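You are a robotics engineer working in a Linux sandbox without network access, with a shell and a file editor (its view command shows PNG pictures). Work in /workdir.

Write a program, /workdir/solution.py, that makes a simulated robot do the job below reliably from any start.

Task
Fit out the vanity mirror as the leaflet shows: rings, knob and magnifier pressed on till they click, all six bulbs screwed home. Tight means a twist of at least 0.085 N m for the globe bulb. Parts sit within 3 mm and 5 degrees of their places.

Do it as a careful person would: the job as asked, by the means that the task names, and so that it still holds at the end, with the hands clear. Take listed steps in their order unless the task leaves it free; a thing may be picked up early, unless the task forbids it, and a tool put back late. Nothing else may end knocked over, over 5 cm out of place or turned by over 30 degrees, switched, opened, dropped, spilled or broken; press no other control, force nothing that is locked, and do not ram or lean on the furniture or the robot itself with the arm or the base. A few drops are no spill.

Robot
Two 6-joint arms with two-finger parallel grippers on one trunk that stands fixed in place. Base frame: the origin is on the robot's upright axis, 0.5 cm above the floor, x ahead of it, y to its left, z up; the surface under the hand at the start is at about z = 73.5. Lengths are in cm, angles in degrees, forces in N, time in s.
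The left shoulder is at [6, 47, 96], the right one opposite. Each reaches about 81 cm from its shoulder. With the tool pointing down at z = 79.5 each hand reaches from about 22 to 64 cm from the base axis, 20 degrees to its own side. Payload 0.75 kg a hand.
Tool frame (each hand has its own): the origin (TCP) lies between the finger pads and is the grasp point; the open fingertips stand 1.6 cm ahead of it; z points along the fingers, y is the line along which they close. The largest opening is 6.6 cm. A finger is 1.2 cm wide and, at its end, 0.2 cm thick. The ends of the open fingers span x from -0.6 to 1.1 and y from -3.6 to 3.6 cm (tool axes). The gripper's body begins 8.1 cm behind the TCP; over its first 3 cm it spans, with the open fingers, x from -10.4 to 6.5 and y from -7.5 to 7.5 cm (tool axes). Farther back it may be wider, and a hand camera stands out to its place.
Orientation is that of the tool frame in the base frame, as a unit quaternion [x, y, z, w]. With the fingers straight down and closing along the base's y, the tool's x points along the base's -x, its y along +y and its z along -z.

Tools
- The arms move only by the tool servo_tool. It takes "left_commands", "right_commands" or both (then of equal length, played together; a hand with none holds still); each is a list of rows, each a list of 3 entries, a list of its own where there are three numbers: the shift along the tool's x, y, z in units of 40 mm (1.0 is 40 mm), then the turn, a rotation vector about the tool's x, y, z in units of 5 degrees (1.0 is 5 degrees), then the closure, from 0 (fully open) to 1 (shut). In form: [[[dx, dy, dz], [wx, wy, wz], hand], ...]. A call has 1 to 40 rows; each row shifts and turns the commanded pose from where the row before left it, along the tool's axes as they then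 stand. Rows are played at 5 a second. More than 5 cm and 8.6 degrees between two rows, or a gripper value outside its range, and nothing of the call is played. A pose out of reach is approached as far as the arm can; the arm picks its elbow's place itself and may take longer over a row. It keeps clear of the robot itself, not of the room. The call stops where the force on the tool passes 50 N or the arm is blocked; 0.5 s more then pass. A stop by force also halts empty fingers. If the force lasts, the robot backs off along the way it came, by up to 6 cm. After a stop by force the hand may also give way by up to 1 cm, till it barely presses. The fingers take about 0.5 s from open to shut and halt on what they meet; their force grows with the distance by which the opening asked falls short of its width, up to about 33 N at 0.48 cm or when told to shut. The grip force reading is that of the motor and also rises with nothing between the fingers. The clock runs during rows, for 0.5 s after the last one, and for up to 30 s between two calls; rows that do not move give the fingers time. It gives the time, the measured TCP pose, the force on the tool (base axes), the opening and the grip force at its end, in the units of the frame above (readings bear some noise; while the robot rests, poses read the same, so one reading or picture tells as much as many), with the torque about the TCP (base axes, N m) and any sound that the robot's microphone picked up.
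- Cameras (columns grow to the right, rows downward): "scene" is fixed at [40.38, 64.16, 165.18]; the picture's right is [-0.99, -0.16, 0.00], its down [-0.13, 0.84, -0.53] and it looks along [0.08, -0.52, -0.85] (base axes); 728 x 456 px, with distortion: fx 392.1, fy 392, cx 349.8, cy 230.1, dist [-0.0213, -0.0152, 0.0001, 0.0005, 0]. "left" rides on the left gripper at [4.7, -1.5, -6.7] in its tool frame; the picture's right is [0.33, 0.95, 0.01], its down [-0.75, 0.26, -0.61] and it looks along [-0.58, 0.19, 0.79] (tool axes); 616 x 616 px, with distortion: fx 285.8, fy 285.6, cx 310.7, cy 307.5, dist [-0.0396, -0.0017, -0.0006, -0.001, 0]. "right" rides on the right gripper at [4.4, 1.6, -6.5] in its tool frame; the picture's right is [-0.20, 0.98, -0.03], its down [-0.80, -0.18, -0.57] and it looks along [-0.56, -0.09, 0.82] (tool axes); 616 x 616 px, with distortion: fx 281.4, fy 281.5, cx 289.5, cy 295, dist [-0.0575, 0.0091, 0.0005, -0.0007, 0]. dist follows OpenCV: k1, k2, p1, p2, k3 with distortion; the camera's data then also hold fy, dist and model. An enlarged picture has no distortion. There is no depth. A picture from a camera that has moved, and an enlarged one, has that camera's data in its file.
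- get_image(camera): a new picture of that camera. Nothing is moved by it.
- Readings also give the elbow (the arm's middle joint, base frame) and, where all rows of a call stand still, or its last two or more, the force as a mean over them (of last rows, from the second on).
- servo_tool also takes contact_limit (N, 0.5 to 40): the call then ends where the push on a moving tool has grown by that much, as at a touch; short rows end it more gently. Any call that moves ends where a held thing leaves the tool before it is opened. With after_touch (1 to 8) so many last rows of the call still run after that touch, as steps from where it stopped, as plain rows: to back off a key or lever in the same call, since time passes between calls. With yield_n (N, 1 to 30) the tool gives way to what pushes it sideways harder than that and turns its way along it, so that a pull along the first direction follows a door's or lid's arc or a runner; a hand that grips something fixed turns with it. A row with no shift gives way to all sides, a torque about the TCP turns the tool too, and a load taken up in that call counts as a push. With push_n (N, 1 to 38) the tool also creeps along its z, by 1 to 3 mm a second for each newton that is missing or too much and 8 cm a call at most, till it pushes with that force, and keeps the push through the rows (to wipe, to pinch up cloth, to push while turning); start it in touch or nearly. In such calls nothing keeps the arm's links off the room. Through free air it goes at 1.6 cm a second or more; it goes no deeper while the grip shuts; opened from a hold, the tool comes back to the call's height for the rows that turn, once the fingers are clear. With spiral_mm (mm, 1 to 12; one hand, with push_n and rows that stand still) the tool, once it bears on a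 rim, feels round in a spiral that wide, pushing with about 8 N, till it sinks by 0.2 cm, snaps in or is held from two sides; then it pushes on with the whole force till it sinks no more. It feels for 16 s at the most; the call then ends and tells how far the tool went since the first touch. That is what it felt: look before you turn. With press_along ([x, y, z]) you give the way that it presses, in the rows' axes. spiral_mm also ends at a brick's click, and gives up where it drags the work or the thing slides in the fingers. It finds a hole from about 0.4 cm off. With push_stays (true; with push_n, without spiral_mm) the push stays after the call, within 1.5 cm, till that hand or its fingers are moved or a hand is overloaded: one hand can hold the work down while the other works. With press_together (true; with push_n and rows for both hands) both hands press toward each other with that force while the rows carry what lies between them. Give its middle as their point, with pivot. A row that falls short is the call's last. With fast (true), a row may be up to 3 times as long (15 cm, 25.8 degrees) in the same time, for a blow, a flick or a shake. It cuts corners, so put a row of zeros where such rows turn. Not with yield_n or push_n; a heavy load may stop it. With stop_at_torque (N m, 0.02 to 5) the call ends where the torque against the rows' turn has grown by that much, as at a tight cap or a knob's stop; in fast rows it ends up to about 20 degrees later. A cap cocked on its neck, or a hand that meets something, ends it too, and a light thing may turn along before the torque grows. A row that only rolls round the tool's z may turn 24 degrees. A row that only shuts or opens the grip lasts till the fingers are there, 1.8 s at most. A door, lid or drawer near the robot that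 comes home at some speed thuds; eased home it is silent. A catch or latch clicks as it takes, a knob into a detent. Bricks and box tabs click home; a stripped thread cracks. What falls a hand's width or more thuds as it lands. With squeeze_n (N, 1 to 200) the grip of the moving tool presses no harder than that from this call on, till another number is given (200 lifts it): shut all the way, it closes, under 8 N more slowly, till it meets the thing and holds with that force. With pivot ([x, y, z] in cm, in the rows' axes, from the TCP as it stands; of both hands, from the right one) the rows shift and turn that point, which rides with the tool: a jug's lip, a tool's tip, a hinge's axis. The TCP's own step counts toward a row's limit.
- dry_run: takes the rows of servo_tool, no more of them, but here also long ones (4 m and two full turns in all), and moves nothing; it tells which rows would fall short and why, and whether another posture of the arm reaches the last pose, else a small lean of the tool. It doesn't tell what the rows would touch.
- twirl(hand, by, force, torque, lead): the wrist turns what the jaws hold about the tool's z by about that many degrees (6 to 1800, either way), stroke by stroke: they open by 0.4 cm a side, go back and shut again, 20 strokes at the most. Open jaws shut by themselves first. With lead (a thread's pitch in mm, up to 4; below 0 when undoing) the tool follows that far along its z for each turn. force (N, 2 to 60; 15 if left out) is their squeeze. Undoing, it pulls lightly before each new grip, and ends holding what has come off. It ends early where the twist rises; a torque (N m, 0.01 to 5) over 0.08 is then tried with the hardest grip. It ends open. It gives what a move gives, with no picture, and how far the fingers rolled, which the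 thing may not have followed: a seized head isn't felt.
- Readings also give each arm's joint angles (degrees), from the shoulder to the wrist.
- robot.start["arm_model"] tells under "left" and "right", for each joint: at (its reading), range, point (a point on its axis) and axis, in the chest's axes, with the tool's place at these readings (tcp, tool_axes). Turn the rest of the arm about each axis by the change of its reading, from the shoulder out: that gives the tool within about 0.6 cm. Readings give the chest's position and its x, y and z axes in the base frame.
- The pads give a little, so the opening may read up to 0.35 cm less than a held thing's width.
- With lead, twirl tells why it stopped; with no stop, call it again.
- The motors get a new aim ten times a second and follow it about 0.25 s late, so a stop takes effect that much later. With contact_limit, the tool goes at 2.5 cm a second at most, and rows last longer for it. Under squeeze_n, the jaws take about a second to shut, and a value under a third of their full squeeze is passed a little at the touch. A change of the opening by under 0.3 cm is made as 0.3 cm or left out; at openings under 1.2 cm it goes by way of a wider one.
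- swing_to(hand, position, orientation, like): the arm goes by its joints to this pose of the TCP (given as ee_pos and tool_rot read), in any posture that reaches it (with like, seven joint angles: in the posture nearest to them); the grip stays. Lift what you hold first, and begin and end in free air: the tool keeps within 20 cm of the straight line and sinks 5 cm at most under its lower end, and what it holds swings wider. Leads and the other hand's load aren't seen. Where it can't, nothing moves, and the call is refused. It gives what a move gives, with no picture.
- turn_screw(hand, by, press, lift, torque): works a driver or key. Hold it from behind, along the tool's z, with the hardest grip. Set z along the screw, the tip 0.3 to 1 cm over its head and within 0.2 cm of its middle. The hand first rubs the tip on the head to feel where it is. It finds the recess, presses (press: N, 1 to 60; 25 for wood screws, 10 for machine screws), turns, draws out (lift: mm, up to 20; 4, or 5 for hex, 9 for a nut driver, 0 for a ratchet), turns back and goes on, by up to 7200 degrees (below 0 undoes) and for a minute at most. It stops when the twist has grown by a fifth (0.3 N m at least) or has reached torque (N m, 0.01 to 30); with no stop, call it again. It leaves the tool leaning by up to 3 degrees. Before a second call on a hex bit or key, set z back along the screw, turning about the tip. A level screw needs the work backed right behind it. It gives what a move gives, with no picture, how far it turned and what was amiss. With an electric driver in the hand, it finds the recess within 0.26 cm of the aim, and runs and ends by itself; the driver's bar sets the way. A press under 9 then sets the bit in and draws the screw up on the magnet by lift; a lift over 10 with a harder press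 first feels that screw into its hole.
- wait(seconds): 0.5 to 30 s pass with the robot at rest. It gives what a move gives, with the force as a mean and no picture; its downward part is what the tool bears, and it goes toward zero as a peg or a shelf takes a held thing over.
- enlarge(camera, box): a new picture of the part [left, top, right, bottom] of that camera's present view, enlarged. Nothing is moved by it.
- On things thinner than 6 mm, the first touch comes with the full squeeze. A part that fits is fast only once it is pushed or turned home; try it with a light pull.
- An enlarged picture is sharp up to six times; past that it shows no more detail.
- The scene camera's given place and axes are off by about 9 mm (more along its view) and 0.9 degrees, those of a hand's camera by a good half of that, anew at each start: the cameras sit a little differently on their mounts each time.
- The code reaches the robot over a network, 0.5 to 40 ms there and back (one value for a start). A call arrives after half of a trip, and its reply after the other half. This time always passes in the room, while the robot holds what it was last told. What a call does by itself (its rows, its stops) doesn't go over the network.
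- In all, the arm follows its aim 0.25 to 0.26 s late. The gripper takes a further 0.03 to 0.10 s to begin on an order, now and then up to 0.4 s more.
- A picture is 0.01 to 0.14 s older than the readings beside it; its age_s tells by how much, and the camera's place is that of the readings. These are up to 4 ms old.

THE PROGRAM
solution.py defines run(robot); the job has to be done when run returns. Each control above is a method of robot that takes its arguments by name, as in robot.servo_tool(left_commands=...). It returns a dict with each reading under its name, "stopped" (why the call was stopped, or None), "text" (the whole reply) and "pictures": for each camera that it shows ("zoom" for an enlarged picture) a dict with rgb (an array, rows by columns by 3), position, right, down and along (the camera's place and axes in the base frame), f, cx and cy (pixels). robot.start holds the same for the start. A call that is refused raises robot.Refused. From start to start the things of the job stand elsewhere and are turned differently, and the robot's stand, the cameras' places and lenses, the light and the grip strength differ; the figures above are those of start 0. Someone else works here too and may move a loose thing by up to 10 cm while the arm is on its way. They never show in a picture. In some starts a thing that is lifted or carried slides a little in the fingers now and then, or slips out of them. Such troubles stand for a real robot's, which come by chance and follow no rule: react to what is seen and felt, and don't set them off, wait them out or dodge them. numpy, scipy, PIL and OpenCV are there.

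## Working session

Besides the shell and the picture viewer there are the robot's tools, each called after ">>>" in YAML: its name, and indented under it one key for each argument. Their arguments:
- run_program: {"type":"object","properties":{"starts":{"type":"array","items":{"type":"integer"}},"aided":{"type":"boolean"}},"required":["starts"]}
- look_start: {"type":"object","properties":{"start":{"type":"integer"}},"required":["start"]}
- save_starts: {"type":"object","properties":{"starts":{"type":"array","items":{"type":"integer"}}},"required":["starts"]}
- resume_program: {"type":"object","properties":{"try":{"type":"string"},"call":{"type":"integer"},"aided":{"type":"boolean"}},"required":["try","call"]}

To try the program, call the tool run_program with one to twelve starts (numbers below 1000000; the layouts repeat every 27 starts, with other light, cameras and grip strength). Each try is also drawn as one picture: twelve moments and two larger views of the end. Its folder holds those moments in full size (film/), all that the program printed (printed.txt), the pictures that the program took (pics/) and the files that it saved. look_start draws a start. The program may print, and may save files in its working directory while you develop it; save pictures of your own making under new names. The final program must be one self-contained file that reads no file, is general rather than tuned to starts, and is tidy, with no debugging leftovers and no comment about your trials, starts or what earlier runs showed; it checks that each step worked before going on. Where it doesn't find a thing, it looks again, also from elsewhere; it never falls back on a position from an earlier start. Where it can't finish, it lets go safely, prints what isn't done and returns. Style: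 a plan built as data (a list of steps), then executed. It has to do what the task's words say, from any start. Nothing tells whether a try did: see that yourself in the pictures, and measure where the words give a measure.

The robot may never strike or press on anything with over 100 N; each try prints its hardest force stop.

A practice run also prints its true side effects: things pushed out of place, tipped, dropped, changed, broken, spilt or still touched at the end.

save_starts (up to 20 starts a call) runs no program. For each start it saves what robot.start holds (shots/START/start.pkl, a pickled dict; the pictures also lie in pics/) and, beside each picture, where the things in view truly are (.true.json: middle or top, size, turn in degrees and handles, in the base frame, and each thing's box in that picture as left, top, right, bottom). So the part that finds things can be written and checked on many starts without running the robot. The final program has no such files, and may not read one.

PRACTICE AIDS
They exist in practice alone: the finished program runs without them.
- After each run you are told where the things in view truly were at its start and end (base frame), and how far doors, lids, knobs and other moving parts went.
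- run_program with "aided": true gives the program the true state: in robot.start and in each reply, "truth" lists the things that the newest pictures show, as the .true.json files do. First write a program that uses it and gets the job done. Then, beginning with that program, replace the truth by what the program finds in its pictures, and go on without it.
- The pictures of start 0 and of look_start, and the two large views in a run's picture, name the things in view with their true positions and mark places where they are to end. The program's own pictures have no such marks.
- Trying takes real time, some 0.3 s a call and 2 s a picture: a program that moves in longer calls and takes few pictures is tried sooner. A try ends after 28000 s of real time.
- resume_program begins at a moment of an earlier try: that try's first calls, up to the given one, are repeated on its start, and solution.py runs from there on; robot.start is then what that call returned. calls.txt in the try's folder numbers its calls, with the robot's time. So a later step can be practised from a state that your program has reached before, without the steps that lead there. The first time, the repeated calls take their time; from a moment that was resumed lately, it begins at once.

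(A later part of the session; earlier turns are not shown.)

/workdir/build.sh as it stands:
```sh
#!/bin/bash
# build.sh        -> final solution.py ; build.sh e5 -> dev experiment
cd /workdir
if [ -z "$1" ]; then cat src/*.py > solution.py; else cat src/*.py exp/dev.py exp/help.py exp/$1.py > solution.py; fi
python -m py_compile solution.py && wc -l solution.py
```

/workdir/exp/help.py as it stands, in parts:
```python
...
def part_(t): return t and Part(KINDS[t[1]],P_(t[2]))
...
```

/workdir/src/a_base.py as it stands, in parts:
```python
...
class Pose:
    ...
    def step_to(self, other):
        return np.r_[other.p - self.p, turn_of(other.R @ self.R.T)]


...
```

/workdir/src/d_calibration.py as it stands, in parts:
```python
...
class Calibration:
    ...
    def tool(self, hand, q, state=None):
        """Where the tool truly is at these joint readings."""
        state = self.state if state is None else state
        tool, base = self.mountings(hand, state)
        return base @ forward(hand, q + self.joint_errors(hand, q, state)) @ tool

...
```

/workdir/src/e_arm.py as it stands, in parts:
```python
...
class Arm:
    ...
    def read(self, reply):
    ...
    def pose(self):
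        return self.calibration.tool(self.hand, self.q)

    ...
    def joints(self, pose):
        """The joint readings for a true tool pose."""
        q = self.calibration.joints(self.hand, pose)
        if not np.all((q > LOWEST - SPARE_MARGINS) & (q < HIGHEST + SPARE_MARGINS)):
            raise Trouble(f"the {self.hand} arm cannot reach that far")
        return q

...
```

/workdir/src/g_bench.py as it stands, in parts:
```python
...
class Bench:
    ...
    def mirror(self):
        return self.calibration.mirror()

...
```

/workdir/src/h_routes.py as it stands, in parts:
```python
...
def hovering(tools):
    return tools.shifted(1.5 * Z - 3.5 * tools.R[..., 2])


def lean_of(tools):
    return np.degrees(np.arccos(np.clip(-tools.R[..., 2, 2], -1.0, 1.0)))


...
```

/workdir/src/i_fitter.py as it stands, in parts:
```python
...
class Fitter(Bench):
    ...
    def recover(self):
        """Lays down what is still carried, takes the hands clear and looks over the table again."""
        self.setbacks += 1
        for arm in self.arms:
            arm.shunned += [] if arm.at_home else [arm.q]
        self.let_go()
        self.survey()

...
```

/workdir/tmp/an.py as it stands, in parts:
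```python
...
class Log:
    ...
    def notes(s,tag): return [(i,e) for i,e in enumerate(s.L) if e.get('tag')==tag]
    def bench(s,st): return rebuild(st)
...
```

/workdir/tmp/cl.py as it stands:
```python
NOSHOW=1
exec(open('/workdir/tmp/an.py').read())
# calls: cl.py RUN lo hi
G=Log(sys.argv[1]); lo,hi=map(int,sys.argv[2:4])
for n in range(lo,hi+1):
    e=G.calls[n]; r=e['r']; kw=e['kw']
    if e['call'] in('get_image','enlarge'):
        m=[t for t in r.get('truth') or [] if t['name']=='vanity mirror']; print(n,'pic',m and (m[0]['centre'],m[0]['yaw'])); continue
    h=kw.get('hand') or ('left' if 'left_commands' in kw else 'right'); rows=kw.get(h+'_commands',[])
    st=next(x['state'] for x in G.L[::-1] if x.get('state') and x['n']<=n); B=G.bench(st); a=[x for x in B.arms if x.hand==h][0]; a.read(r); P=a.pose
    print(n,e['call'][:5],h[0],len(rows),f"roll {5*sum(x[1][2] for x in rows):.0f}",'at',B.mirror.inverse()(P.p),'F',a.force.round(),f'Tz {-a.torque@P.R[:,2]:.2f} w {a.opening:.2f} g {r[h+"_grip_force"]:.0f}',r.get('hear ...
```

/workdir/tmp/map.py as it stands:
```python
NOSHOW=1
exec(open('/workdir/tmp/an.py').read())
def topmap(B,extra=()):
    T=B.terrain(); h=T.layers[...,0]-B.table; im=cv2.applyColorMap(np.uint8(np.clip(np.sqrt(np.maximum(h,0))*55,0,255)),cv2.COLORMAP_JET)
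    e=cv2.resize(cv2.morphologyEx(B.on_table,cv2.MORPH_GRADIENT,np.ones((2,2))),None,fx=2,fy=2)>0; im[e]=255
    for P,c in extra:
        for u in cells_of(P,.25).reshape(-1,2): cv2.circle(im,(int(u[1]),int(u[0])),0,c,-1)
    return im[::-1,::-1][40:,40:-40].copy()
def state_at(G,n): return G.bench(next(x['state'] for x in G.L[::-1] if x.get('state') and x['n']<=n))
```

View /workdir/tmp/m0.png

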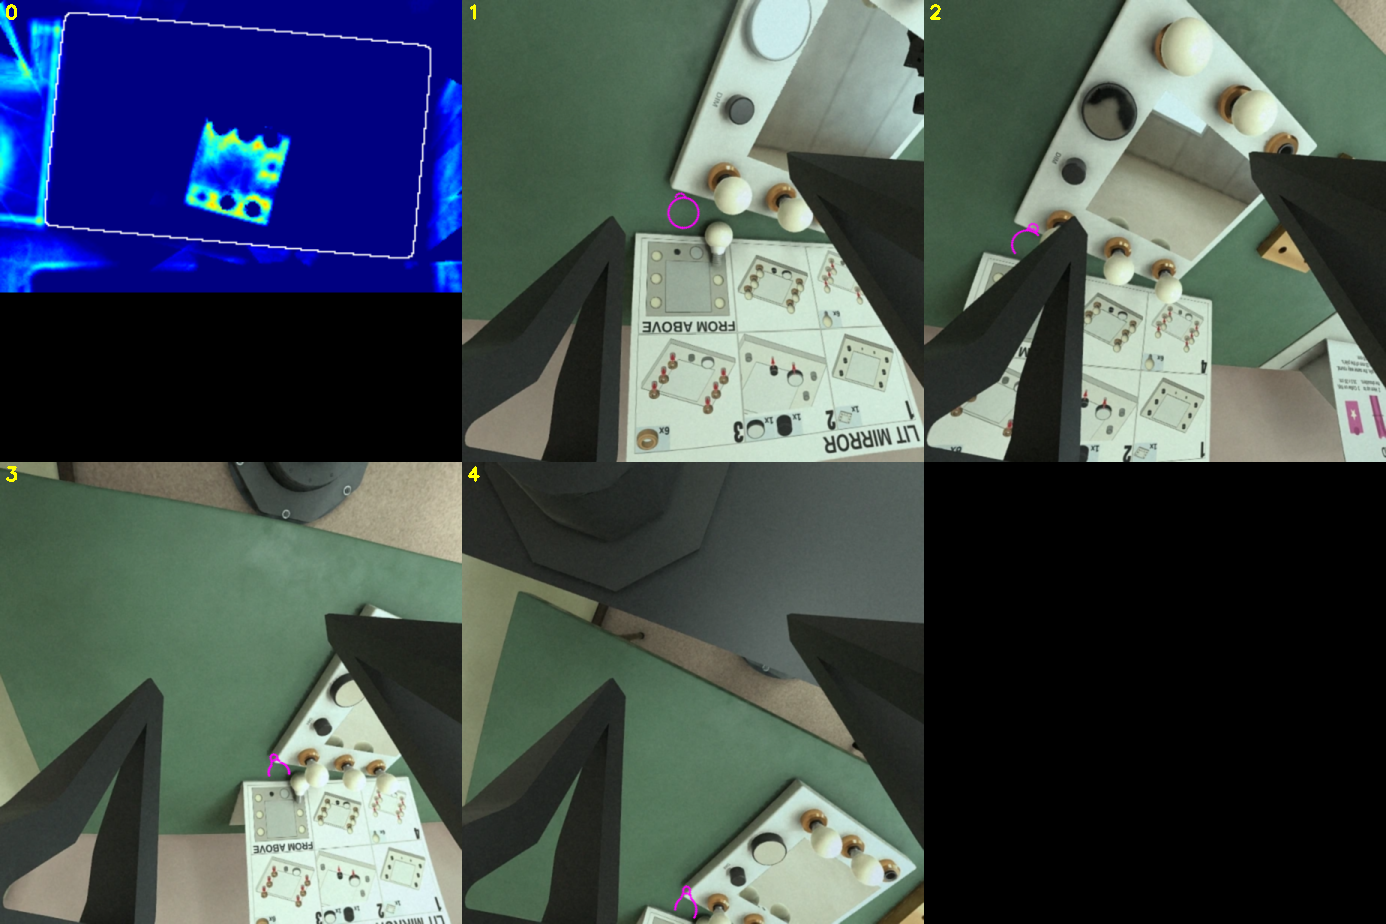

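```bash
cd /workdir; cat tmp/d4.py; python tmp/d4.py 2>&1 | tail; grep -n '!' tmp/tr_332.txt | head -20; cat runs/038_start332/printed.txt
```

```text
exec(open('/workdir/tmp/map.py').read())
G=Log('038_start332')
e=[e for e in G.L if e.get('tag')=='>carry_out' and e['n']==395][0]; B=G.bench(e['state']); st=[s for s in B.plan if not s.placed][0]
p=[p for p in B.loose if p.kind is RING][0]; print(p.pose.p,radius('right',p.pose.p),B.leaflet.inverse()(p.pose.p)); P0=p.pose
for leaf in (B.leaflet,None):
  B.leaflet=leaf; r=Router(B,st)
  for d in np.arange(-2.5,1.6,.5):
    p.pose=P0.shifted(d*spin(Z,outward('right',P0.p))[:,0]); print(d,[(len(c),round(float(c.min()),1),round(float(lean_of(H[c.argmin()])))) for a,_,H,c in r.picks_of(p)],end='; ')
  print()
[ 76.   -23.    74.69] 74.0 [  9.63 -25.41   0.  ]
-2.5 [(3, 6.0, 52)]; -2.0 [(2, 7.5, 52)]; -1.5 [(1, 7.2, 52)]; -1.0 [(1, 7.5, 52)]; -0.5 [(5, 14.7, 52)]; 0.0 [(1, 18.3, 56)]; 0.5 []; 1.0 []; 1.5 []; 
-2.5 [(7, 2.3, 45)]; -2.0 [(5, 2.3, 45)]; -1.5 [(5, 2.8, 45)]; -1.0 [(3, 4.9, 45)]; -0.5 [(2, 8.3, 52)]; 0.0 [(1, 10.1, 52)]; 0.5 []; 1.0 []; 1.5 []; 
141:345 !locate the ring is no longer where it was
154:400 !best_move no ring lies where it can be taken
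163:450 !best_move no ring lies where it can be taken
173:496 !best_move no ring lies where it can be taken
184:542 !best_move no ring lies where it can be taken
193:588 !best_move no ring lies where it can be taken
203:634 !best_move no ring lies where it can be taken
Setback: the ring is no longer where it was
Setback: no ring lies where it can be taken
Setback: no ring lies where it can be taken
Setback: no ring lies where it can be taken
Setback: no ring lies where it can be taken
Setback: no ring lies where it can be taken
Setback: no ring lies where it can be taken
Not done: ring, bulb.
calls 1186 pics 278 t 1899 cpu 110
```

```bash
cd /workdir; python - <<'E'
import pickle
s=pickle.load(open('shots/0/start.pkl','rb')); print(s['arm_model']['right']['range'])
E
./build.sh empty
```

```text
[[-175.0, 175.0], [-104.0, 70.0], [0.0, 0.0], [2.0, 178.0], [-175.0, 175.0], [-105.0, 126.0], [-175.0, 175.0]]
2162 solution.py
```

>>> run_program:
  starts: [351,352,353,354,355,356,357,358,359,360,361,362]
  aided: true

```text
start 351: the program ran to its end; ended at 2112 s after 1184 calls; force stops 0; side effects: none; picture: runs/046_start351/film.png
truly, at the start (base frame, cm): 
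truly, at the end (base frame, cm): 
The mirror is fitted out.
calls 1184 pics 169 t 2112 cpu 69

start 352: the program ran to its end; ended at 2127 s after 1214 calls; force stops 0; side effects: none; picture: runs/046_start352/film.png
truly, at the start (base frame, cm): 
truly, at the end (base frame, cm): 
Setback: the knob is no longer where it was
Setback: the magnifier is no longer where it was
The mirror is fitted out.
calls 1214 pics 201 t 2127 cpu 86

start 353: the program ran to its end; ended at 1838 s after 1063 calls; force stops 0; side effects: none; picture: runs/046_start353/film.png
truly, at the start (base frame, cm): vanity mirror middle [44.5, 5.1, 75.4], turned -96.0 degrees; trim ring middle [33.6, -28.3, 74.0], turned 1.0 degrees; trim ring middle [52.9, -20.6, 74.0], turned 144.0 degrees; trim ring middle [41.6, -22.2, 74.0], turned -48.0 degrees; trim ring middle [31.2, -23.0, 74.0], turned -98.0 degrees; trim ring middle [39.9, -32.8, 74.0], turned 118.0 degrees; trim ring middle [69.0, -24.3, 74.0], turned 109.0 degrees; globe bulb middle [30.9, 30.1, 74.9], turned 146.0 degrees; globe bulb middle [61.6, 49.2, 74.8], turned -34.0 degrees; globe bulb middle [38.5, 47.6, 74.8], turned -25.0 degrees; globe bulb middle [54.2, 23.7, 75.4], turned 11.0 degrees; globe bulb middle [62.9, 35.8, 74.9], turned 134.0 degrees; globe bulb middle [45.9, 25.2, 75.5], turned -178.0 degrees; dimmer knob middle [32.6, -12.9, 74.2], turned 141.0 degrees; magnifying mirror middle [53.6, -36.4, 74.1], turned 36.0 degrees; bulb rack middle [45.6, 33.9, 74.4], turned -95.0 degrees
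truly, at the end (base frame, cm): vanity mirror middle [44.1, 4.6, 75.4], turned -96.0 degrees; trim ring middle [51.9, -7.9, 76.6], turned -172.0 degrees; trim ring middle [54.3, 15.2, 76.6], turned 109.0 degrees; trim ring middle [43.5, -7.0, 76.6], turned -114.0 degrees; trim ring middle [45.8, 16.1, 76.6], turned -2.0 degrees; trim ring middle [37.3, 16.9, 76.6], turned -162.0 degrees; globe bulb middle [35.0, -6.2, 79.2], turned 106.0 degrees; globe bulb middle [51.9, -7.9, 79.2], turned 59.0 degrees; globe bulb middle [43.5, -7.0, 79.2], turned 88.0 degrees; globe bulb middle [37.3, 16.9, 79.2], turned -15.0 degrees; globe bulb middle [54.3, 15.2, 79.2], turned 2.0 degrees; globe bulb middle [45.8, 16.1, 79.2], turned 106.0 degrees; dimmer knob middle [33.8, 1.6, 76.8], turned 93.0 degrees; magnifying mirror middle [34.5, 9.0, 76.7], turned -127.0 degrees; bulb rack middle [45.6, 33.9, 74.4], turned -95.0 degrees
The mirror is fitted out.
calls 1063 pics 176 t 1838 cpu 64

start 354: the program ran to its end; ended at 2045 s after 1150 calls; force stops 0; side effects: none; picture: runs/046_start354/film.png
truly, at the start (base frame, cm): vanity mirror middle [48.3, -8.1, 76.1], turned -97.0 degrees; trim ring middle [40.7, -26.0, 74.6], turned 63.0 degrees; trim ring middle [32.6, -28.9, 74.6], turned -176.0 degrees; trim ring middle [56.5, -27.7, 74.6], turned -94.0 degrees; trim ring middle [39.5, -46.1, 74.6], turned -30.0 degrees; trim ring middle [66.0, -24.1, 74.6], turned -138.0 degrees; trim ring middle [63.3, -34.0, 74.6], turned -143.0 degrees; globe bulb middle [68.6, 9.1, 75.5], turned 170.0 degrees; globe bulb middle [75.8, 21.3, 75.5], turned -152.0 degrees; globe bulb middle [46.1, 36.5, 75.5], turned -74.0 degrees; globe bulb middle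 [34.3, 23.1, 75.4], turned 66.0 degrees; globe bulb middle [40.6, 11.8, 75.5], turned -101.0 degrees; globe bulb middle [63.3, 14.7, 75.6], turned 162.0 degrees; dimmer knob middle [58.9, -36.0, 74.8], turned -62.0 degrees; magnifying mirror middle [56.2, -43.2, 74.7], turned -129.0 degrees; bulb rack middle [52.1, 20.9, 75.0], turned -94.0 degrees
truly, at the end (base frame, cm): vanity mirror middle [48.0, -7.6, 76.1], turned -97.0 degrees; trim ring middle [55.6, -20.2, 77.2], turned -27.0 degrees; trim ring middle [49.9, 3.8, 77.2], turned 133.0 degrees; trim ring middle [47.2, -19.2, 77.2], turned 42.0 degrees; trim ring middle [58.4, 2.8, 77.2], turned 166.0 degrees; trim ring middle [41.5, 4.9, 77.2], turned -109.0 degrees; trim ring middle [38.7, -18.2, 77.2], turned 21.0 degrees; globe bulb middle [55.6, -20.2, 79.8], turned -135.0 degrees; globe bulb middle [41.5, 4.9, 79.8], turned -17.0 degrees; globe bulb middle [38.7, -18.2, 79.8], turned 46.0 degrees; globe bulb middle [47.2, -19.2, 79.8], turned -164.0 degrees; globe bulb middle [58.4, 2.8, 79.9], turned 86.0 degrees; globe bulb middle [49.9, 3.8, 79.8], turned -17.0 degrees; dimmer knob middle [37.6, -10.4, 77.4], turned -62.0 degrees; magnifying mirror middle [38.5, -3.0, 77.3], turned -52.0 degrees; bulb rack middle [52.1, 20.9, 75.0], turned -94.0 degrees
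Setback: the ring sits badly in the fingers
The mirror is fitted out.
calls 1150 pics 186 t 2045 cpu 79

start 355: the program ran to its end; ended at 1977 s after 1126 calls; force stops 0; side effects: none; picture: runs/046_start355/film.png
truly, at the start (base frame, cm): vanity mirror middle [47.1, 2.8, 76.2], turned -87.0 degrees; trim ring middle [46.9, -30.6, 74.7], turned 22.0 degrees; trim ring middle [57.2, -27.4, 74.7], turned 124.0 degrees; trim ring middle [65.6, -32.5, 74.7], turned 66.0 degrees; trim ring middle [36.5, -38.5, 74.7], turned 114.0 degrees; trim ring middle [30.8, -14.4, 74.7], turned -14.0 degrees; globe bulb middle [60.8, 22.2, 75.6], turned 89.0 degrees; globe bulb middle [50.9, 22.7, 75.6], turned 85.0 degrees; globe bulb middle [64.9, 32.0, 75.6], turned -30.0 degrees; globe bulb middle [44.5, 40.3, 75.6], turned -161.0 degrees; globe bulb middle [66.4, 10.2, 75.6], turned -8.0 degrees; globe bulb middle [30.3, 29.9, 75.7], turned -170.0 degrees; dimmer knob middle [33.4, -21.8, 75.0], turned 163.0 degrees; magnifying mirror middle [46.9, -20.4, 74.8], turned -26.0 degrees; bulb rack middle [45.7, 30.8, 75.1], turned 93.0 degrees
truly, at the end (base frame, cm): vanity mirror middle [46.9, 3.1, 76.2], turned -90.0 degrees; trim ring middle [55.8, -8.6, 77.4], turned -166.0 degrees; trim ring middle [38.8, -8.5, 77.4], turned 136.0 degrees; trim ring middle [47.4, 14.7, 77.4], turned -10.0 degrees; trim ring middle [55.9, 14.6, 77.4], turned 63.0 degrees; trim ring middle [38.9, 14.7, 77.4], turned -85.0 degrees; trim ring middle [47.3, -8.5, 77.4], turned 72.0 degrees; globe bulb middle [38.9, 14.7, 80.0], turned -1.0 degrees; globe bulb middle [55.8, -8.6, 80.0], turned 159.0 degrees; globe bulb middle [55.9, 14.6, 80.0],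 turned 0.0 degrees; globe bulb middle [38.8, -8.5, 80.0], turned 70.0 degrees; globe bulb middle [47.3, -8.5, 80.0], turned 52.0 degrees; globe bulb middle [47.4, 14.7, 80.0], turned -31.0 degrees; dimmer knob middle [36.8, -0.9, 77.6], turned 130.0 degrees; magnifying mirror middle [36.9, 6.6, 77.5], turned 17.0 degrees; bulb rack middle [45.7, 30.8, 75.1], turned 93.0 degrees
Setback: the magnifier is no longer where it was
The mirror is fitted out.
calls 1126 pics 191 t 1977 cpu 76

start 356: the program ran to its end; ended at 1929 s after 1106 calls; force stops 0; side effects: none; picture: runs/046_start356/film.png
truly, at the start (base frame, cm): vanity mirror middle [43.3, 13.4, 77.0], turned 5.0 degrees; trim ring middle [56.1, -9.0, 75.5], turned 125.0 degrees; trim ring middle [49.4, -20.0, 75.5], turned -72.0 degrees; trim ring middle [43.6, -22.4, 75.5], turned 108.0 degrees; trim ring middle [39.5, -15.9, 75.5], turned -101.0 degrees; trim ring middle [56.8, -17.2, 75.5], turned 20.0 degrees; trim ring middle [62.6, -28.1, 75.5], turned 81.0 degrees; globe bulb middle [27.7, 36.7, 76.5], turned -155.0 degrees; globe bulb middle [29.0, 53.5, 76.5], turned 122.0 degrees; globe bulb middle [63.1, 37.6, 76.5], turned -162.0 degrees; globe bulb middle [37.5, 30.7, 76.4], turned -105.0 degrees; globe bulb middle [45.0, 53.8, 76.4], turned -49.0 degrees; globe bulb middle [65.1, 31.6, 76.4], turned 171.0 degrees; dimmer knob middle [46.6, -28.7, 75.7], turned -113.0 degrees; magnifying mirror middle [40.8, -4.6, 75.6], turned -50.0 degrees; bulb rack middle [42.6, 39.6, 75.9], turned -89.0 degrees
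truly, at the end (base frame, cm): vanity mirror middle [43.2, 13.7, 77.0], turned 2.0 degrees; trim ring middle [31.2, 22.2, 78.1], turned 134.0 degrees; trim ring middle [54.4, 23.2, 78.1], turned 132.0 degrees; trim ring middle [31.9, 5.2, 78.1], turned 75.0 degrees; trim ring middle [55.1, 6.2, 78.1], turned 21.0 degrees; trim ring middle [54.8, 14.7, 78.1], turned 78.0 degrees; trim ring middle [31.6, 13.7, 78.1], turned 119.0 degrees; globe bulb middle [31.6, 13.7, 80.8], turned 73.0 degrees; globe bulb middle [55.1, 6.2, 80.8], turned 103.0 degrees; globe bulb middle [54.8, 14.7, 80.8], turned -17.0 degrees; globe bulb middle [31.2, 22.2, 80.8], turned -13.0 degrees; globe bulb middle [31.9, 5.2, 80.8], turned 110.0 degrees; globe bulb middle [54.4, 23.2, 80.8], turned 0.0 degrees; dimmer knob middle [47.6, 3.9, 78.4], turned 46.0 degrees; magnifying mirror middle [40.1, 3.6, 78.2], turned 98.0 degrees; bulb rack middle [42.6, 39.6, 75.9], turned -89.0 degrees
Setback: the ring sits badly in the fingers
The mirror is fitted out.
calls 1106 pics 192 t 1929 cpu 78

start 357: the program ran to its end; ended at 1806 s after 1044 calls; force stops 0; side effects: none; picture: runs/046_start357/film.png
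truly, at the start (base frame, cm): vanity mirror middle [44.7, 4.1, 76.5], turned -84.0 degrees; trim ring middle [65.9, -8.2, 75.1], turned -158.0 degrees; trim ring middle [47.5, -33.4, 75.1], turned 174.0 degrees; trim ring middle [58.5, -17.8, 75.1], turned 6.0 degrees; trim ring middle [49.3, -17.5, 75.1], turned -103.0 degrees; trim ring middle [57.3, -26.7, 75.1], turned 111.0 degrees; trim ring middle [38.9, -19.8, 75.1], turned 80.0 degrees; globe bulb middle [47.5, 44.5, 76.0], turned 31.0 degrees; globe bulb middle [62.6, 28.8, 76.0], turned -161.0 degrees; globe bulb middle [28.0, 38.8, 76.0], turned 155.0 degrees; globe bulb middle [41.1, 42.9, 76.0], turned -90.0 degrees; globe bulb middle [25.7, 15.1, 75.9], turned -53.0 degrees; globe bulb middle [54.4, 45.9, 75.9], turned 80.0 degrees; dimmer knob middle [32.0, -27.7, 75.3], turned -109.0 degrees; magnifying mirror middle [35.1, -33.1, 75.2], turned -46.0 degrees; bulb rack middle [41.3, 31.1, 75.5], turned -83.0 degrees
truly, at the end (base frame, cm): vanity mirror middle [43.6, 2.8, 76.5], turned -82.0 degrees; trim ring middle [54.1, -7.4, 77.7], turned -97.0 degrees; trim ring middle [42.5, 14.4, 77.7], turned -15.0 degrees; trim ring middle [34.1, 13.2, 77.7], turned 63.0 degrees; trim ring middle [37.3, -9.8, 77.7], turned 138.0 degrees; trim ring middle [51.0, 15.5, 77.7], turned 67.0 degrees; trim ring middle [45.7, -8.6, 77.7], turned -23.0 degrees; globe bulb middle [51.0, 15.5, 80.3], turned -30.0 degrees; globe bulb middle [45.7, -8.6, 80.3], turned 58.0 degrees; globe bulb middle [54.1, -7.4, 80.3], turned 60.0 degrees; globe bulb middle [37.3, -9.8, 80.3], turned 91.0 degrees; globe bulb middle [34.1, 13.2, 80.3], turned 16.0 degrees; globe bulb middle [42.5, 14.4, 80.3], turned 1.0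 degrees; dimmer knob middle [34.3, -2.5, 77.9], turned -122.0 degrees; magnifying mirror middle [33.3, 4.9, 77.8], turned 122.0 degrees; bulb rack middle [41.3, 31.1, 75.5], turned -83.0 degrees
Setback: the ring sits badly in the fingers
Setback: the right arm was stopped: stopped in row 5 (right hand): the arm was blocked; the commanded pose is now the measured one
Setback: a hand is still full
Setback: the left arm cannot reach that far
The mirror is fitted out.
calls 1044 pics 196 t 1806 cpu 75

start 358: the program ran to its end; ended at 1924 s after 1082 calls; force stops 0; side effects: none; picture: runs/046_start358/film.png
truly, at the start (base frame, cm): 
truly, at the end (base frame, cm): 
Setback: the fingers missed the ring
The mirror is fitted out.
calls 1082 pics 174 t 1924 cpu 73

start 359: the program ran to its end; ended at 1829 s after 1050 calls; force stops 0; side effects: none; picture: runs/046_start359/film.png
truly, at the start (base frame, cm): vanity mirror middle [45.7, 7.4, 76.9], turned -87.0 degrees; trim ring middle [69.3, -22.5, 75.5], turned 160.0 degrees; trim ring middle [50.0, -16.1, 75.5], turned 26.0 degrees; trim ring middle [37.2, -13.8, 75.5], turned 145.0 degrees; trim ring middle [63.8, -19.9, 75.5], turned -163.0 degrees; trim ring middle [46.0, -30.9, 75.5], turned 158.0 degrees; trim ring middle [32.7, -27.9, 75.5], turned -20.0 degrees; globe bulb middle [68.4, 33.7, 76.3], turned 12.0 degrees; globe bulb middle [29.5, 27.2, 76.4], turned 115.0 degrees; globe bulb middle [34.8, 52.4, 76.3], turned 87.0 degrees; globe bulb middle [58.3, 47.3, 76.4], turned -69.0 degrees; globe bulb middle [31.2, 39.2, 76.3], turned -8.0 degrees; globe bulb middle [28.8, 43.2, 76.4], turned 137.0 degrees; dimmer knob middle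 [28.3, 5.5, 75.7], turned -116.0 degrees; magnifying mirror middle [64.1, 6.6, 75.6], turned -77.0 degrees; bulb rack middle [44.1, 35.9, 75.9], turned -89.0 degrees
truly, at the end (base frame, cm): vanity mirror middle [45.9, 5.4, 76.9], turned -91.0 degrees; trim ring middle [38.2, 17.2, 78.1], turned 177.0 degrees; trim ring middle [46.2, -6.2, 78.1], turned 35.0 degrees; trim ring middle [54.7, -6.4, 78.1], turned -9.0 degrees; trim ring middle [46.7, 17.0, 78.1], turned 172.0 degrees; trim ring middle [37.7, -6.0, 78.1], turned -116.0 degrees; trim ring middle [55.2, 16.8, 78.1], turned 99.0 degrees; globe bulb middle [55.2, 16.8, 80.7], turned 0.0 degrees; globe bulb middle [46.2, -6.2, 80.7], turned 85.0 degrees; globe bulb middle [54.7, -6.4, 80.7], turned 40.0 degrees; globe bulb middle [37.7, -6.0, 80.7], turned 107.0 degrees; globe bulb middle [38.2, 17.2, 80.7], turned -17.0 degrees; globe bulb middle [46.7, 17.0, 80.7], turned -18.0 degrees; dimmer knob middle [35.8, 1.6, 78.3], turned 150.0 degrees; magnifying mirror middle [36.0, 9.1, 78.2], turned -6.0 degrees; bulb rack middle [44.1, 35.9, 75.9], turned -89.0 degrees
The mirror is fitted out.
calls 1050 pics 158 t 1829 cpu 62

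start 360: the program ran to its end; ended at 1669 s after 918 calls; force stops 0; side effects: none; picture: runs/046_start360/film.png
truly, at the start (base frame, cm): vanity mirror middle [48.5, 0.6, 76.5], turned -92.0 degrees; trim ring middle [64.6, -32.5, 75.1], turned -48.0 degrees; trim ring middle [55.4, -24.6, 75.1], turned 141.0 degrees; trim ring middle [52.4, -34.2, 75.1], turned -6.0 degrees; trim ring middle [31.0, -26.4, 75.1], turned -128.0 degrees; trim ring middle [34.9, -43.5, 75.1], turned -174.0 degrees; trim ring middle [38.5, -26.8, 75.1], turned -127.0 degrees; globe bulb middle [60.3, 23.7, 75.9], turned -17.0 degrees; globe bulb middle [55.3, 41.2, 75.9], turned 96.0 degrees; globe bulb middle [42.4, 39.8, 76.0], turned -154.0 degrees; globe bulb middle [29.1, 33.7, 75.9], turned -24.0 degrees; globe bulb middle [29.2, 24.1, 76.0], turned -3.0 degrees; globe bulb middle [60.7, 32.9, 75.9], turned 174.0 degrees; dimmer knob middle [29.1, 6.0, 75.3], turned 154.0 degrees; magnifying mirror middle [43.7, -33.8, 75.2], turned -130.0 degrees; bulb rack middle [43.4, 28.9, 75.5], turned -86.0 degrees
truly, at the end (base frame, cm): vanity mirror middle [48.0, 0.8, 76.5], turned -91.0 degrees; trim ring middle [40.2, 12.5, 77.7], turned 9.0 degrees; trim ring middle [39.7, -10.6, 77.7], turned 37.0 degrees; trim ring middle [56.7, -11.0, 77.7], turned 152.0 degrees; trim ring middle [57.2, 12.2, 77.7], turned 50.0 degrees; trim ring middle [48.7, 12.4, 77.7], turned -7.0 degrees; trim ring middle [48.2, -10.8, 77.7], turned 130.0 degrees; globe bulb middle [56.7, -11.0, 80.3], turned -164.0 degrees; globe bulb middle [40.2, 12.5, 80.3], turned -15.0 degrees; globe bulb middle [39.7, -10.6, 80.3], turned 75.0 degrees; globe bulb middle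 [48.7, 12.4, 80.3], turned 16.0 degrees; globe bulb middle [57.2, 12.2, 80.3], turned 17.0 degrees; globe bulb middle [48.2, -10.8, 80.3], turned 60.0 degrees; dimmer knob middle [37.9, -3.0, 77.9], turned -25.0 degrees; magnifying mirror middle [38.1, 4.5, 77.8], turned 36.0 degrees; bulb rack middle [43.4, 28.9, 75.5], turned -86.0 degrees
The mirror is fitted out.
calls 918 pics 144 t 1669 cpu 59

start 361: the program ran to its end; ended at 1530 s after 891 calls; force stops 0; side effects: none; picture: runs/046_start361/film.png
truly, at the start (base frame, cm): vanity mirror middle [43.6, 0.3, 76.3], turned -95.0 degrees; trim ring middle [60.9, -3.8, 74.9], turned 77.0 degrees; trim ring middle [27.9, -36.2, 74.9], turned -95.0 degrees; trim ring middle [48.4, -19.9, 74.9], turned 91.0 degrees; trim ring middle [41.7, -37.6, 74.9], turned -46.0 degrees; trim ring middle [52.0, -40.7, 74.9], turned -128.0 degrees; trim ring middle [56.2, -22.6, 74.9], turned -112.0 degrees; globe bulb middle [39.3, 41.7, 75.7], turned 27.0 degrees; globe bulb middle [55.7, 43.7, 75.7], turned -29.0 degrees; globe bulb middle [70.8, 30.3, 75.7], turned 164.0 degrees; globe bulb middle [35.1, 22.0, 75.8], turned 158.0 degrees; globe bulb middle [67.7, 15.0, 75.7], turned 0.0 degrees; globe bulb middle [53.3, 18.1, 75.7], turned 90.0 degrees; dimmer knob middle [27.9, -28.8, 75.1], turned -3.0 degrees; magnifying mirror middle [32.0, -19.6, 75.0], turned 165.0 degrees; bulb rack middle [50.9, 28.9, 75.3], turned -90.0 degrees
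truly, at the end (base frame, cm): vanity mirror middle [43.8, -0.1, 76.3], turned -98.0 degrees; trim ring middle [51.2, -12.8, 77.5], turned -178.0 degrees; trim ring middle [37.4, 12.4, 77.5], turned 171.0 degrees; trim ring middle [42.8, -11.7, 77.5], turned 58.0 degrees; trim ring middle [45.8, 11.3, 77.5], turned -153.0 degrees; trim ring middle [34.4, -10.6, 77.5], turned -132.0 degrees; trim ring middle [54.3, 10.2, 77.5], turned -131.0 degrees; globe bulb middle [42.8, -11.7, 80.1], turned 72.0 degrees; globe bulb middle [51.2, -12.8, 80.1], turned 58.0 degrees; globe bulb middle [54.3, 10.2, 80.1], turned 28.0 degrees; globe bulb middle [34.4, -10.6, 80.1], turned 73.0 degrees; globe bulb middle [37.4, 12.4, 80.1], turned -16.0 degrees; globe bulb middle [45.8, 11.3, 80.1], turned -16.0 degrees; dimmer knob middle [33.4, -2.8, 77.7], turned 25.0 degrees; magnifying mirror middle [34.4, 4.7, 77.6], turned 12.0 degrees; bulb rack middle [50.9, 28.9, 75.3], turned -90.0 degrees
The mirror is fitted out.
calls 891 pics 146 t 1530 cpu 58

start 362: the program ran to its end; ended at 1815 s after 1048 calls; force stops 0; side effects: none; picture: runs/046_start362/film.png
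truly, at the start (base frame, cm): 
truly, at the end (base frame, cm): 
Setback: no ring lies where it can be taken
The mirror is fitted out.
calls 1048 pics 170 t 1815 cpu 69
```

```bash
cd /workdir
for s in 354 356 357 358 362 352; do python tmp/an.py 046_start$s 0 2000 > tmp/tr_$s.txt; echo == $s; grep -n '!' tmp/tr_$s.txt | head -8; done
```

```text
== 354
== 356
== 357
140:322 !travel the right arm was stopped: stopped in row 5 (right
141:322 !lay_down the right arm was stopped: stopped in row 5 (right
142:322 !recover the right arm was stopped: stopped in row 5 (right
264:751 !line the left arm cannot reach that far
265:751 !release the left arm cannot reach that far
== 358
== 362
122:316 !best_move no ring lies where it can be taken
== 352
23:83 !locate the knob is no longer where it was
47:178 !locate the magnifier is no longer where it was
```

```bash
cd /workdir; sed -n 128,160p tmp/tr_357.txt | cut -c1-220; echo; sed -n 255,275p tmp/tr_357.txt | cut -c1-220; python tmp/cl.py 046_start357 312 326;  python tmp/cl.py 046_start357 745 753
```

```text
310  load 0.95 130 [ 0.01 -0.01 -0.    0.12  1.63 -0.13] w3.62
314  mirror True 0.94 251 [-0.02 -0.    0.   -0.02]
314  load 0.95 129 [ 0.    0.   -0.    0.05  0.04 -0.04] w3.62
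317  mirror True 0.86 190 [-0.   -0.   -0.    0.01]
317  load 0.95 130 [ 0.01  0.   -0.01 -0.05  0.01  0.07] w3.62
      319 stopped in row 3 (right hand): it sank and bears again, or is held from two sides; the commanded pose is now the measured one None
      320 stopped in row 6 (right hand): the arm was blocked; the commanded pose is now the measured one None
321  mirror True 0.93 138 [-0.25 -0.31  0.01  0.8 ]
321  load 0.97 76 [ 0.05 -0.   -0.1   0.92  8.74 -1.12] w3.60
321   recover
321   lay_down
      322 stopped in row 5 (right hand): the arm was blocked; the commanded pose is now the measured one None
322 !travel the right arm was stopped: stopped in row 5 (right
322 !lay_down the right arm was stopped: stopped in row 5 (right
322 !recover the right arm was stopped: stopped in row 5 (right
322 == ring [-11.6   0.5] t 519
322   recover
322   lay_down
327  load 0.95 132 [ -0.12   0.01   0.17  -1.35 -11.22   1.64] w3.58
380  mirror True 0.94 519 [-0.37 -0.68 -0.    1.48]
380  mirror True 0.98 477 [-0.03 -0.    0.   -0.04]
380  mirror True 1.00 516 [0.01 0.02 0.   0.01]
380  mirror True 0.99 287 [ 0.   -0.    0.01  0.  ]
380  mirror True 0.96 475 [ 0.01 -0.   -0.01  0.01]
380  mirror True 0.95 510 [-0. -0. -0. -0.]
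380 == ring [-11.6   0.5] t 598
380 move 8.9 right [ 37.   -36.    74.38] lean 38  
385  locate 0.97 [ 0.05  0.03 -0.    0.    0.    0.  ]
390  load 1.00 141 [ 0.03 -0.    0.01 -0.07  0.1   0.06] w3.64
390   put_on
395  mirror True 0.99 212 [-0.  0.  0.  0.]
395  load 1.00 141 [ 0.01  0.   -0.01 -0.02  0.1  -0.01] w3.64
398  mirror True 0.98 178 [-0. -0.  0. -0.]

733  locate 1.00 [ 0.14  0.    0.07  1.56  0.13 -2.91]
738  load 1.00 78 [ 0.03 -0.02  0.03 -0.48 -0.08 -0.1 ] w3.70
738   put_on
743  mirror True 0.93 383 [-0. -0.  0.  0.]
743  load 0.88 70 [ 0.01 -0.01 -0.02 -0.22  0.6  -0.54] w3.70
746  mirror True 0.94 360 [ 0.01  0.    0.   -0.01]
746  load 0.85 67 [ 0.    0.01 -0.   -0.22 -0.31 -0.49] w3.70
749  mirror True 0.96 288 [-0.01  0.02  0.    0.04]
749  load 0.78 55 [ 0.01 -0.   -0.01 -0.46 -0.45  0.06] w3.68
751 !line the left arm cannot reach that far
751 !release the left arm cannot reach that far
751   recover
801  mirror True 0.99 451 [-0.02 -0.    0.    0.  ]
801  mirror True 1.00 482 [ 0.01 -0.02 -0.    0.03]
801  mirror True 0.93 506 [-0.    0.01  0.    0.02]
801  mirror True 0.94 492 [-0.    0.01  0.   -0.  ]
801  mirror True 0.95 458 [ 0.01  0.   -0.    0.01]
801  mirror True 0.95 489 [ 0. -0. -0.  0.]
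801  mirror True 0.93 411 [-0. -0. -0. -0.]
801 == bulb [-11.6   9. ] t 1335
801  screw left lean 0 [np.float64(-168.0), np.float64(168.0)]
312 swing r 0 roll 0 at [-6.28 -3.43 10.22] F [ 5.  8. -2.] Tz 0.03 w 3.62 g 33  
313 servo r 4 roll -0 at [-6.33 -3.49 10.42] F [ 5.  6. -2.] Tz 0.02 w 3.62 g 32  
314 pic ([44.5, 4.2, 76.5], -83.0)
315 servo r 6 roll -0 at [-11.25   0.13   9.39] F [ -7. -11.   0.] Tz -0.03 w 3.62 g 33  
316 servo r 6 roll 1 at [-11.16   0.15   5.17] F [-1. -2.  2.] Tz 0.04 w 3.62 g 33  
317 pic ([44.5, 4.2, 76.5], -83.0)
318 servo r 6 roll -1 at [-11.27   0.3    3.39] F [ -9. -16.   5.] Tz 0.00 w 3.62 g 33  
319 servo r 3 roll 0 at [-11.3    0.25   2.68] F [-2. -5.  7.] Tz -0.03 w 3.60 g 32  stopped in row 3 (right hand): it sank and bears again, or i
320 servo r 8 roll -0 at [-11.    -0.17   2.74] F [ 0. -0. -0.] Tz -0.03 w 3.60 g 33  stopped in row 6 (right hand): the arm was blocked; the comm
321 pic ([44.3, 3.8, 76.5], -82.0)
322 servo r 9 roll -1 at [-10.72  -0.44   2.6 ] F [-3. -3.  2.] Tz 0.00 w 3.60 g 32  stopped in row 5 (right hand): the arm was blocked; the comm
323 servo r 9 roll -1 at [-10.75  -0.34  16.31] F [ 1.  1. -3.] Tz -0.02 w 3.60 g 32  
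324 servo r 28 roll 159 at [ 37.34 -12.78  14.75] F [ 5.  3. -3.] Tz -0.02 w 3.60 g 32  
325 swing r 0 roll 0 at [ 37.52 -12.8   14.94] F [ 0.  0. -1.] Tz -0.01 w 3.60 g 32  
326 servo r 9 roll 1 at [ 37.35 -12.2    3.17] F [-3. -2.  1.] Tz 0.05 w 3.58 g 32  
745 servo l 6 roll -0 at [-11.43   8.93   8.68] F [ 0. -1.  2.] Tz -0.01 w 3.70 g 12  
746 pic ([43.7, 2.7, 76.5], -82.0)
747 servo l 6 roll 0 at [-11.55   8.91   6.13] F [ 2. -1.  2.] Tz 0.01 w 3.70 g 12  
748 servo l 4 roll 0 at [-11.6    8.93   5.86] F [3. 2. 4.] Tz 0.03 w 3.68 g 12  
749 pic ([43.7, 2.7, 76.5], -82.0)
750 servo l 8 roll 15 at [-11.56   8.97   5.85] F [-8.  2.  1.] Tz 0.18 w 3.70 g 12  
751 servo l 3 roll 0 at [-11.72   8.9    5.46] F [-9.  4.  1.] Tz -0.05 w 5.20 g 0  
752 servo l 3 roll 0 at [-11.73   8.91   5.43] F [1. 0. 1.] Tz 0.01 w 6.60 g 0  
753 servo l 6 roll 1 at [-11.79   8.88  11.5 ] F [-1.  1. -3.] Tz -0.01 w 6.60 g 0  
```

```bash
cd /workdir; cat tmp/an.py | cut -c1-260; for s in 354 356 358; do echo == $s; grep -n -B7 -A2 'recover\|take_stock' tmp/tr_$s.txt | cut -c1-200 | tail -14; done
```

```text
exec(open('/workdir/tmp/off.py').read())
exec(open('/workdir/exp/help.py').read())
class Log:
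    def __init__(s,run):
        d=run if '/' in run else (glob.glob(f'/workdir/runs/{run}')+sorted(glob.glob(f'/workdir/runs/{run}*')))[0]; s.dir=d
        s.L=pickle.load(open(d+'/log.pkl','rb')); s.calls={e['n']:e for e in s.L if e['call'] not in('note','start')}
    def notes(s,tag): return [(i,e) for i,e in enumerate(s.L) if e.get('tag')==tag]
    def bench(s,st): return rebuild(st)
    def view(s,B,n):
        e=s.calls[n]; hand=e['kw']['camera']; a=[x for x in B.arms if x.hand==hand][0]; pic=list(unpack(e['r'])['pictures'].values())[0]
        r=next(s.calls[k]['r'] for k in range(n,0,-1) if hand+'_ee_pos' in s.calls[k]['r']); a.clicked=False; a.read(r)
        a.q=refined(hand,a.q,camera_pose(pic)@a.given_mount.inverse(),.02); v=HandView(pic,a); v.place(); v.truth=e['r'].get('truth'); return v
    def lastpic(s,n): return next(k for k in range(n,0,-1) if s.calls[k]['call'] in('get_image','enlarge'))
    def nextpic(s,n): return next(k for k in range(n+1,10**4) if s.calls[k]['call'] in('get_image','enlarge'))
    def show(s,lo=0,hi=1e9,fits=False):
        depth=0; last=(0,0,0,0); m0=0
        for e in s.L:
            if e['call']=='start' or not lo<=e['n']<=hi: continue
            if e['call']!='note':
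                r=e['r']
                if r.get('stopped') or r.get('heard'): print('     ',e['n'],r.get('stopped'),r.get('heard'))
                continue
            t=e['tag']; a=e.get('args'); R=e.get('result')
            if t[0]=='!': print(e['n'],t,e['error'][:50]) if t[1:] not in('carry_out','pick','put_on') else 0
            elif t=='>carry_out': print(e['n'],'==',a[1][1],a[1][2][:2],'t',round(e['t']))
            elif t=='<best_move': print(e['n'],'move',f'{R[1]:.1f}',R[2],R[3][2][2],'lean',round(float(lean_of(P_(R[3][2])@P_(R[4])))),'relay' if R[5] else '',R[5][2] if R[5] else '')
            elif t=='<fit_pose': last=R; fits and print('      fit',f'{R[2]:.2f}',R[3])
            elif t=='<locate': print(e['n'],' locate',f'{last[2]:.2f}',P_(a[2][2]).step_to(P_(R)))
            elif t=='>measure_load': before=part_(a[1][4])
            elif t=='<measure_load': print(e['n'],' load',f'{last[2]:.2f}',last[3],before.pose.step_to(part_(a[1][4]).pose),f'w{a[1][6]:.2f}')
            elif t=='>follow_mirror': m0=e['state']['cal'][44:]; k0=0
            elif t=='<follow_mirror' and lo<e['n']: print(e['n'],' mirror',R,f'{last[2]:.2f}',last[3],e['state']['cal'][44:]-m0)
            elif t in('<bulb_height','<tighten'): print(e['n'],' ',t[1:],round(R,3),f'{last[2]:.2f}')
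            elif t=='<screwing_pose': print(e['n'],' screw',R[0][1],'lean',round(math.degrees(math.acos(-R[1][2,2]))),R[2])
            elif t in('>press','>put_on','>lay_down','>recover'): print(e['n'],' ',t[1:])
if __name__=='__main__' and len(sys.argv)>1 and 'NOSHOW' not in globals():
    G=Log(sys.argv[1]); G.show(*map(int,sys.argv[2:4]))
== 354
124-318   put_on
125-323  mirror True 0.87 327 [-0.03 -0.    0.    0.12]
126-323  load 0.97 116 [-0.01  0.01  0.   -0.16 -0.12 -0.09] w3.67
127-326  mirror True 0.87 177 [ 0.    0.   -0.    0.03]
128-326  load 1.00 120 [-0.01 -0.01  0.02 -0.03  0.04  0.04] w3.67
129-331  mirror True 0.88 195 [-0.05  0.13  0.   -0.53]
130-331  load 0.95 126 [ -0.19  -0.    -0.2   -0.36 -16.71  -0.28] w3.67
131:331   recover
132-331   lay_down
133-336  mirror True 0.89 420 [-0.01  0.    0.01  0.02]
== 356
56-152  mirror True 0.88 289 [-0.    0.01 -0.01 -0.06]
57-152  load 0.92 126 [-0.    0.    0.01 -0.01 -0.02  0.03] w3.64
58-155  mirror True 0.82 227 [-0.01  0.   -0.    0.01]
59-155  load 0.94 131 [ 0.   -0.01 -0.    0.    0.01 -0.01] w3.64
60-      157 stopped in row 3 (right hand): it sank and bears again, or is held from two sides; the commanded pose is now the measured one None
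61-159  mirror True 0.95 268 [0.05 0.   0.   0.22]
62-159  load 0.38 51 [ 0.11  0.04 -0.22 -1.78 20.11  2.58] w3.59
63:159   recover
64-159   lay_down
65-164  load 0.94 68 [ 0.04 -0.03  0.02  0.5  -0.88 -1.04] w3.54
== 358
55-142  load 0.84 121 [ 0.01  0.   -0.01  0.17  0.43  0.01] w3.60
56-144   press
57-148  mirror True 0.88 340 [-0.01 -0.02 -0.   -0.02]
58-      154 None snap
59-156 == ring [11.6  0.5] t 246
60-156 move 0.7 right [ 35.5  -29.    74.77] lean 0  
61-161  locate 0.97 [ 0.46  0.37 -0.01  0.    0.    0.  ]
62:165   recover
63-215  mirror True 0.99 487 [-0.04 -0.03  0.01  0.04]
64-215  mirror True 0.99 472 [ 0.    0.01  0.   -0.01]
```

```bash
cd /workdir; cat > tmp/fr.py <<'E'
NOSHOW=1
exec(open('/workdir/tmp/an.py').read())
tot={}
for d in sorted(sum((glob.glob(f'/workdir/runs/{r}_*') for r in sys.argv[1:]),[])):
    try: G=Log(d)
    except Exception as e: continue
    for i,e in G.notes('<feel_round'):
        st=next(x for x in G.L[i::-1] if x.get('state')); B=G.bench(st['state']); po=next(x for x in G.L[i::-1] if x.get('tag')=='>put_on'); seat=B.mirror(po['args'][2][2])
        t=e['args'][0]; ld=part_(t[4]); P=B.calibration.tool(t[1],t[2]); off=(P@ld.pose).p-seat
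        t0=next(x for x in G.L[i::-1] if x.get('tag')=='>feel_round')['args'][0]; off0=(B.calibration.tool(t[1],t0[2])@ld.pose).p-seat
        nxt=next(x for x in G.L[i:] if x.get('tag') in('>release','>feel_round','>travel','>recover'))['tag']
        k=(ld.kind.name,nxt=='>release'); tot[k]=tot.get(k,0)+1
        if nxt!='>release':
            ml=next(x for x in G.L[i:] if x.get('tag') in('<measure_load','!measure_load')); ch=ld.pose.step_to(part_(ml['args'][1][4]).pose) if 'args' in ml else 0
            print(d[-12:],e['n'],ld.kind.name[:4],'lean',round(float(lean_of(P))),off0,off,ch[4].round(),(G.calls[e['n']]['r'].get('stopped') or '')[30:55],G.calls[e['n']+1]['r'].get('stopped') is not None,nxt)
print(tot)
E
python tmp/fr.py 037 038 046
```

```text
037_start314 184 ring lean 0 [ 0.05 -0.02  1.46] [ 0.29 -0.11  0.81] -14.0  it sank and bears again, False >travel
037_start316 273 ring lean 15 [-0.1  -0.01  1.44] [ 0.31  0.03 -0.34] 0.0 it sank and bears again,  False >travel
038_start324 129 magn lean 41 [-0.01  0.1   0.91] [0.32 0.48 0.83] 19.0  it sank and bears again, False >recover
038_start339 177 ring lean 10 [0.02 0.08 1.39] [-0.    0.05  0.63] 7.0  it sank and bears again, False >travel
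038_start350 363 ring lean 17 [0.02 0.08 1.52] [-0.02  0.02  0.74] -8.0  it sank and bears again, False >travel
046_start353 299 ring lean 1 [0.04 0.01 1.47] [ 0.06 -0.06  0.9 ] -13.0 it sank and bears again,  False >travel
046_start354 329 ring lean 30 [0.05 0.04 1.41] [0.25 0.36 0.73] -17.0  False >recover
046_start356 157 ring lean 48 [ 0.04 -0.02  1.53] [0.2  0.28 1.13] 20.0  it sank and bears again, False >recover
046_start356 238 ring lean 40 [0.13 0.18 1.08] [0.23 0.27 0.77] 10.0  it sank and bears again, False >travel
046_start357 272 ring lean 12 [ 0.   -0.03  1.51] [-0.16  0.04  1.05] 15.0  False >travel
046_start357 319 ring lean 49 [0.05 0.02 1.48] [0.04 0.08 0.79] 9.0  it sank and bears again, True >recover
{('knob', True): 8, ('ring', True): 35, ('magnifier', True): 9, ('ring', False): 10, ('magnifier', False): 1}
```

```bash
cd /workdir; cat > tmp/x.py <<'E'
NOSHOW=1
exec(open('/workdir/tmp/an.py').read())
G=Log('046_start357')
e=[e for e in G.L if e.get('tag')=='>recover' and e['n']==751][0]; B=G.bench(e['state']); a=B.arms[0]
print(a.q,lean_of(a.pose),B.calibration.joints('left',hovering(a.pose)))
E
python tmp/x.py; python tmp/cl.py 046_start358 157 166; cat tmp/v1.py | cut -c1-200; sed -n 118,135p tmp/tr_362.txt | cut -c1-150
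```

```text
[  23.48   66.63   32.33   33.7   100.13 -122.79] 40.146714400239915 [nan nan nan nan nan nan]
157 servo r 3 roll 0 at [11.18  9.16  6.23] F [ 2.  1. -3.] Tz -0.00 w 6.60 g 0  
158 servo r 16 roll 75 at [ 23.81 -13.94   6.22] F [ 5.  3. -1.] Tz -0.04 w 6.60 g 0  
159 swing r 0 roll 0 at [ 23.77 -13.86   6.21] F [ 4.  2. -1.] Tz -0.02 w 6.60 g 0  
160 servo r 5 roll 0 at [ 23.96 -14.02   4.29] F [2. 2. 2.] Tz -0.07 w 6.60 g 0  
161 pic []
162 servo r 3 roll 0 at [ 24.   -14.09   4.19] F [-1. -1.  1.] Tz 0.00 w 5.00 g 0  
163 servo r 8 roll -0 at [ 23.5  -13.37  -0.6 ] F [-2. -2.  3.] Tz -0.05 w 5.00 g 0  
164 servo r 3 roll 0 at [ 23.48 -13.36  -0.64] F [-3. -2.  2.] Tz -0.07 w 0.00 g 25  
165 servo r 3 roll 0 at [ 23.53 -13.32  -0.64] F [1. 0. 0.] Tz -0.07 w 5.04 g 0  
166 servo r 3 roll 0 at [ 23.47 -13.36  -0.64] F [-0.  0. -0.] Tz 0.03 w 6.60 g 0  
NOSHOW=1
exec(open('/workdir/tmp/an.py').read())
# draw mirror + load model over pictures:  v1.py run n n n
G=Log(sys.argv[1]); ims=[]
for n in map(int,sys.argv[2:]):
    st=[e for e in G.L if e['call']=='note' and e.get('state') and e['n']==n]; st=st[min(1,len(st)-1)] if st else next(e for e in G.L if e['call']=='note' and e.get('state') and e['n']>=n)
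    B=G.bench(st['state']); v=G.view(B,n); B.hide(v,v.arm.carried()); im=bgr(v); drawfit(im,v,B.mirror_contours,B.mirror); v.place()
    if v.arm.load: drawfit(im,v,v.arm.load.kind.contours,v.arm.carried().pose,(255,0,0))
    for p in B.loose: drawfit(im,v,p.kind.contours,p.pose,(255,0,255))
    ims.append(im)
montage(ims,'tmp/m0.png',3 if len(ims)>4 else 2,.75 if len(ims)>4 else 1,sys.argv[2:])
300   press
307  mirror True 0.89 411 [ 0.01  0.    0.   -0.03]
      314 None snap
316 == ring [-11.6  -8. ] t 506
316 !best_move no ring lies where it can be taken
316   recover
366  mirror True 0.95 545 [-0.    0.03 -0.    0.03]
366  mirror True 0.99 533 [-0.01 -0.01  0.    0.03]
366  mirror True 0.98 498 [-0.01  0.   -0.   -0.02]
366  mirror True 0.94 563 [-0.   -0.01 -0.01 -0.01]
366  mirror True 0.93 436 [ 0.    0.   -0.01  0.  ]
366  mirror True 0.96 546 [0.   0.01 0.   0.  ]
366  mirror True 0.95 581 [0.   0.01 0.   0.  ]
366  mirror True 0.89 425 [0.   0.01 0.   0.01]
366 == ring [-11.6  -8. ] t 564
366 move 12.5 right [ 71.5  -37.    73.83] lean 40  
371  locate 0.99 [ 0.18 -0.17  0.01  0.    0.    0.  ]
376  load 0.94 140 [-0.03  0.   -0.01  0.02  0.05  0.04] w3.64
```

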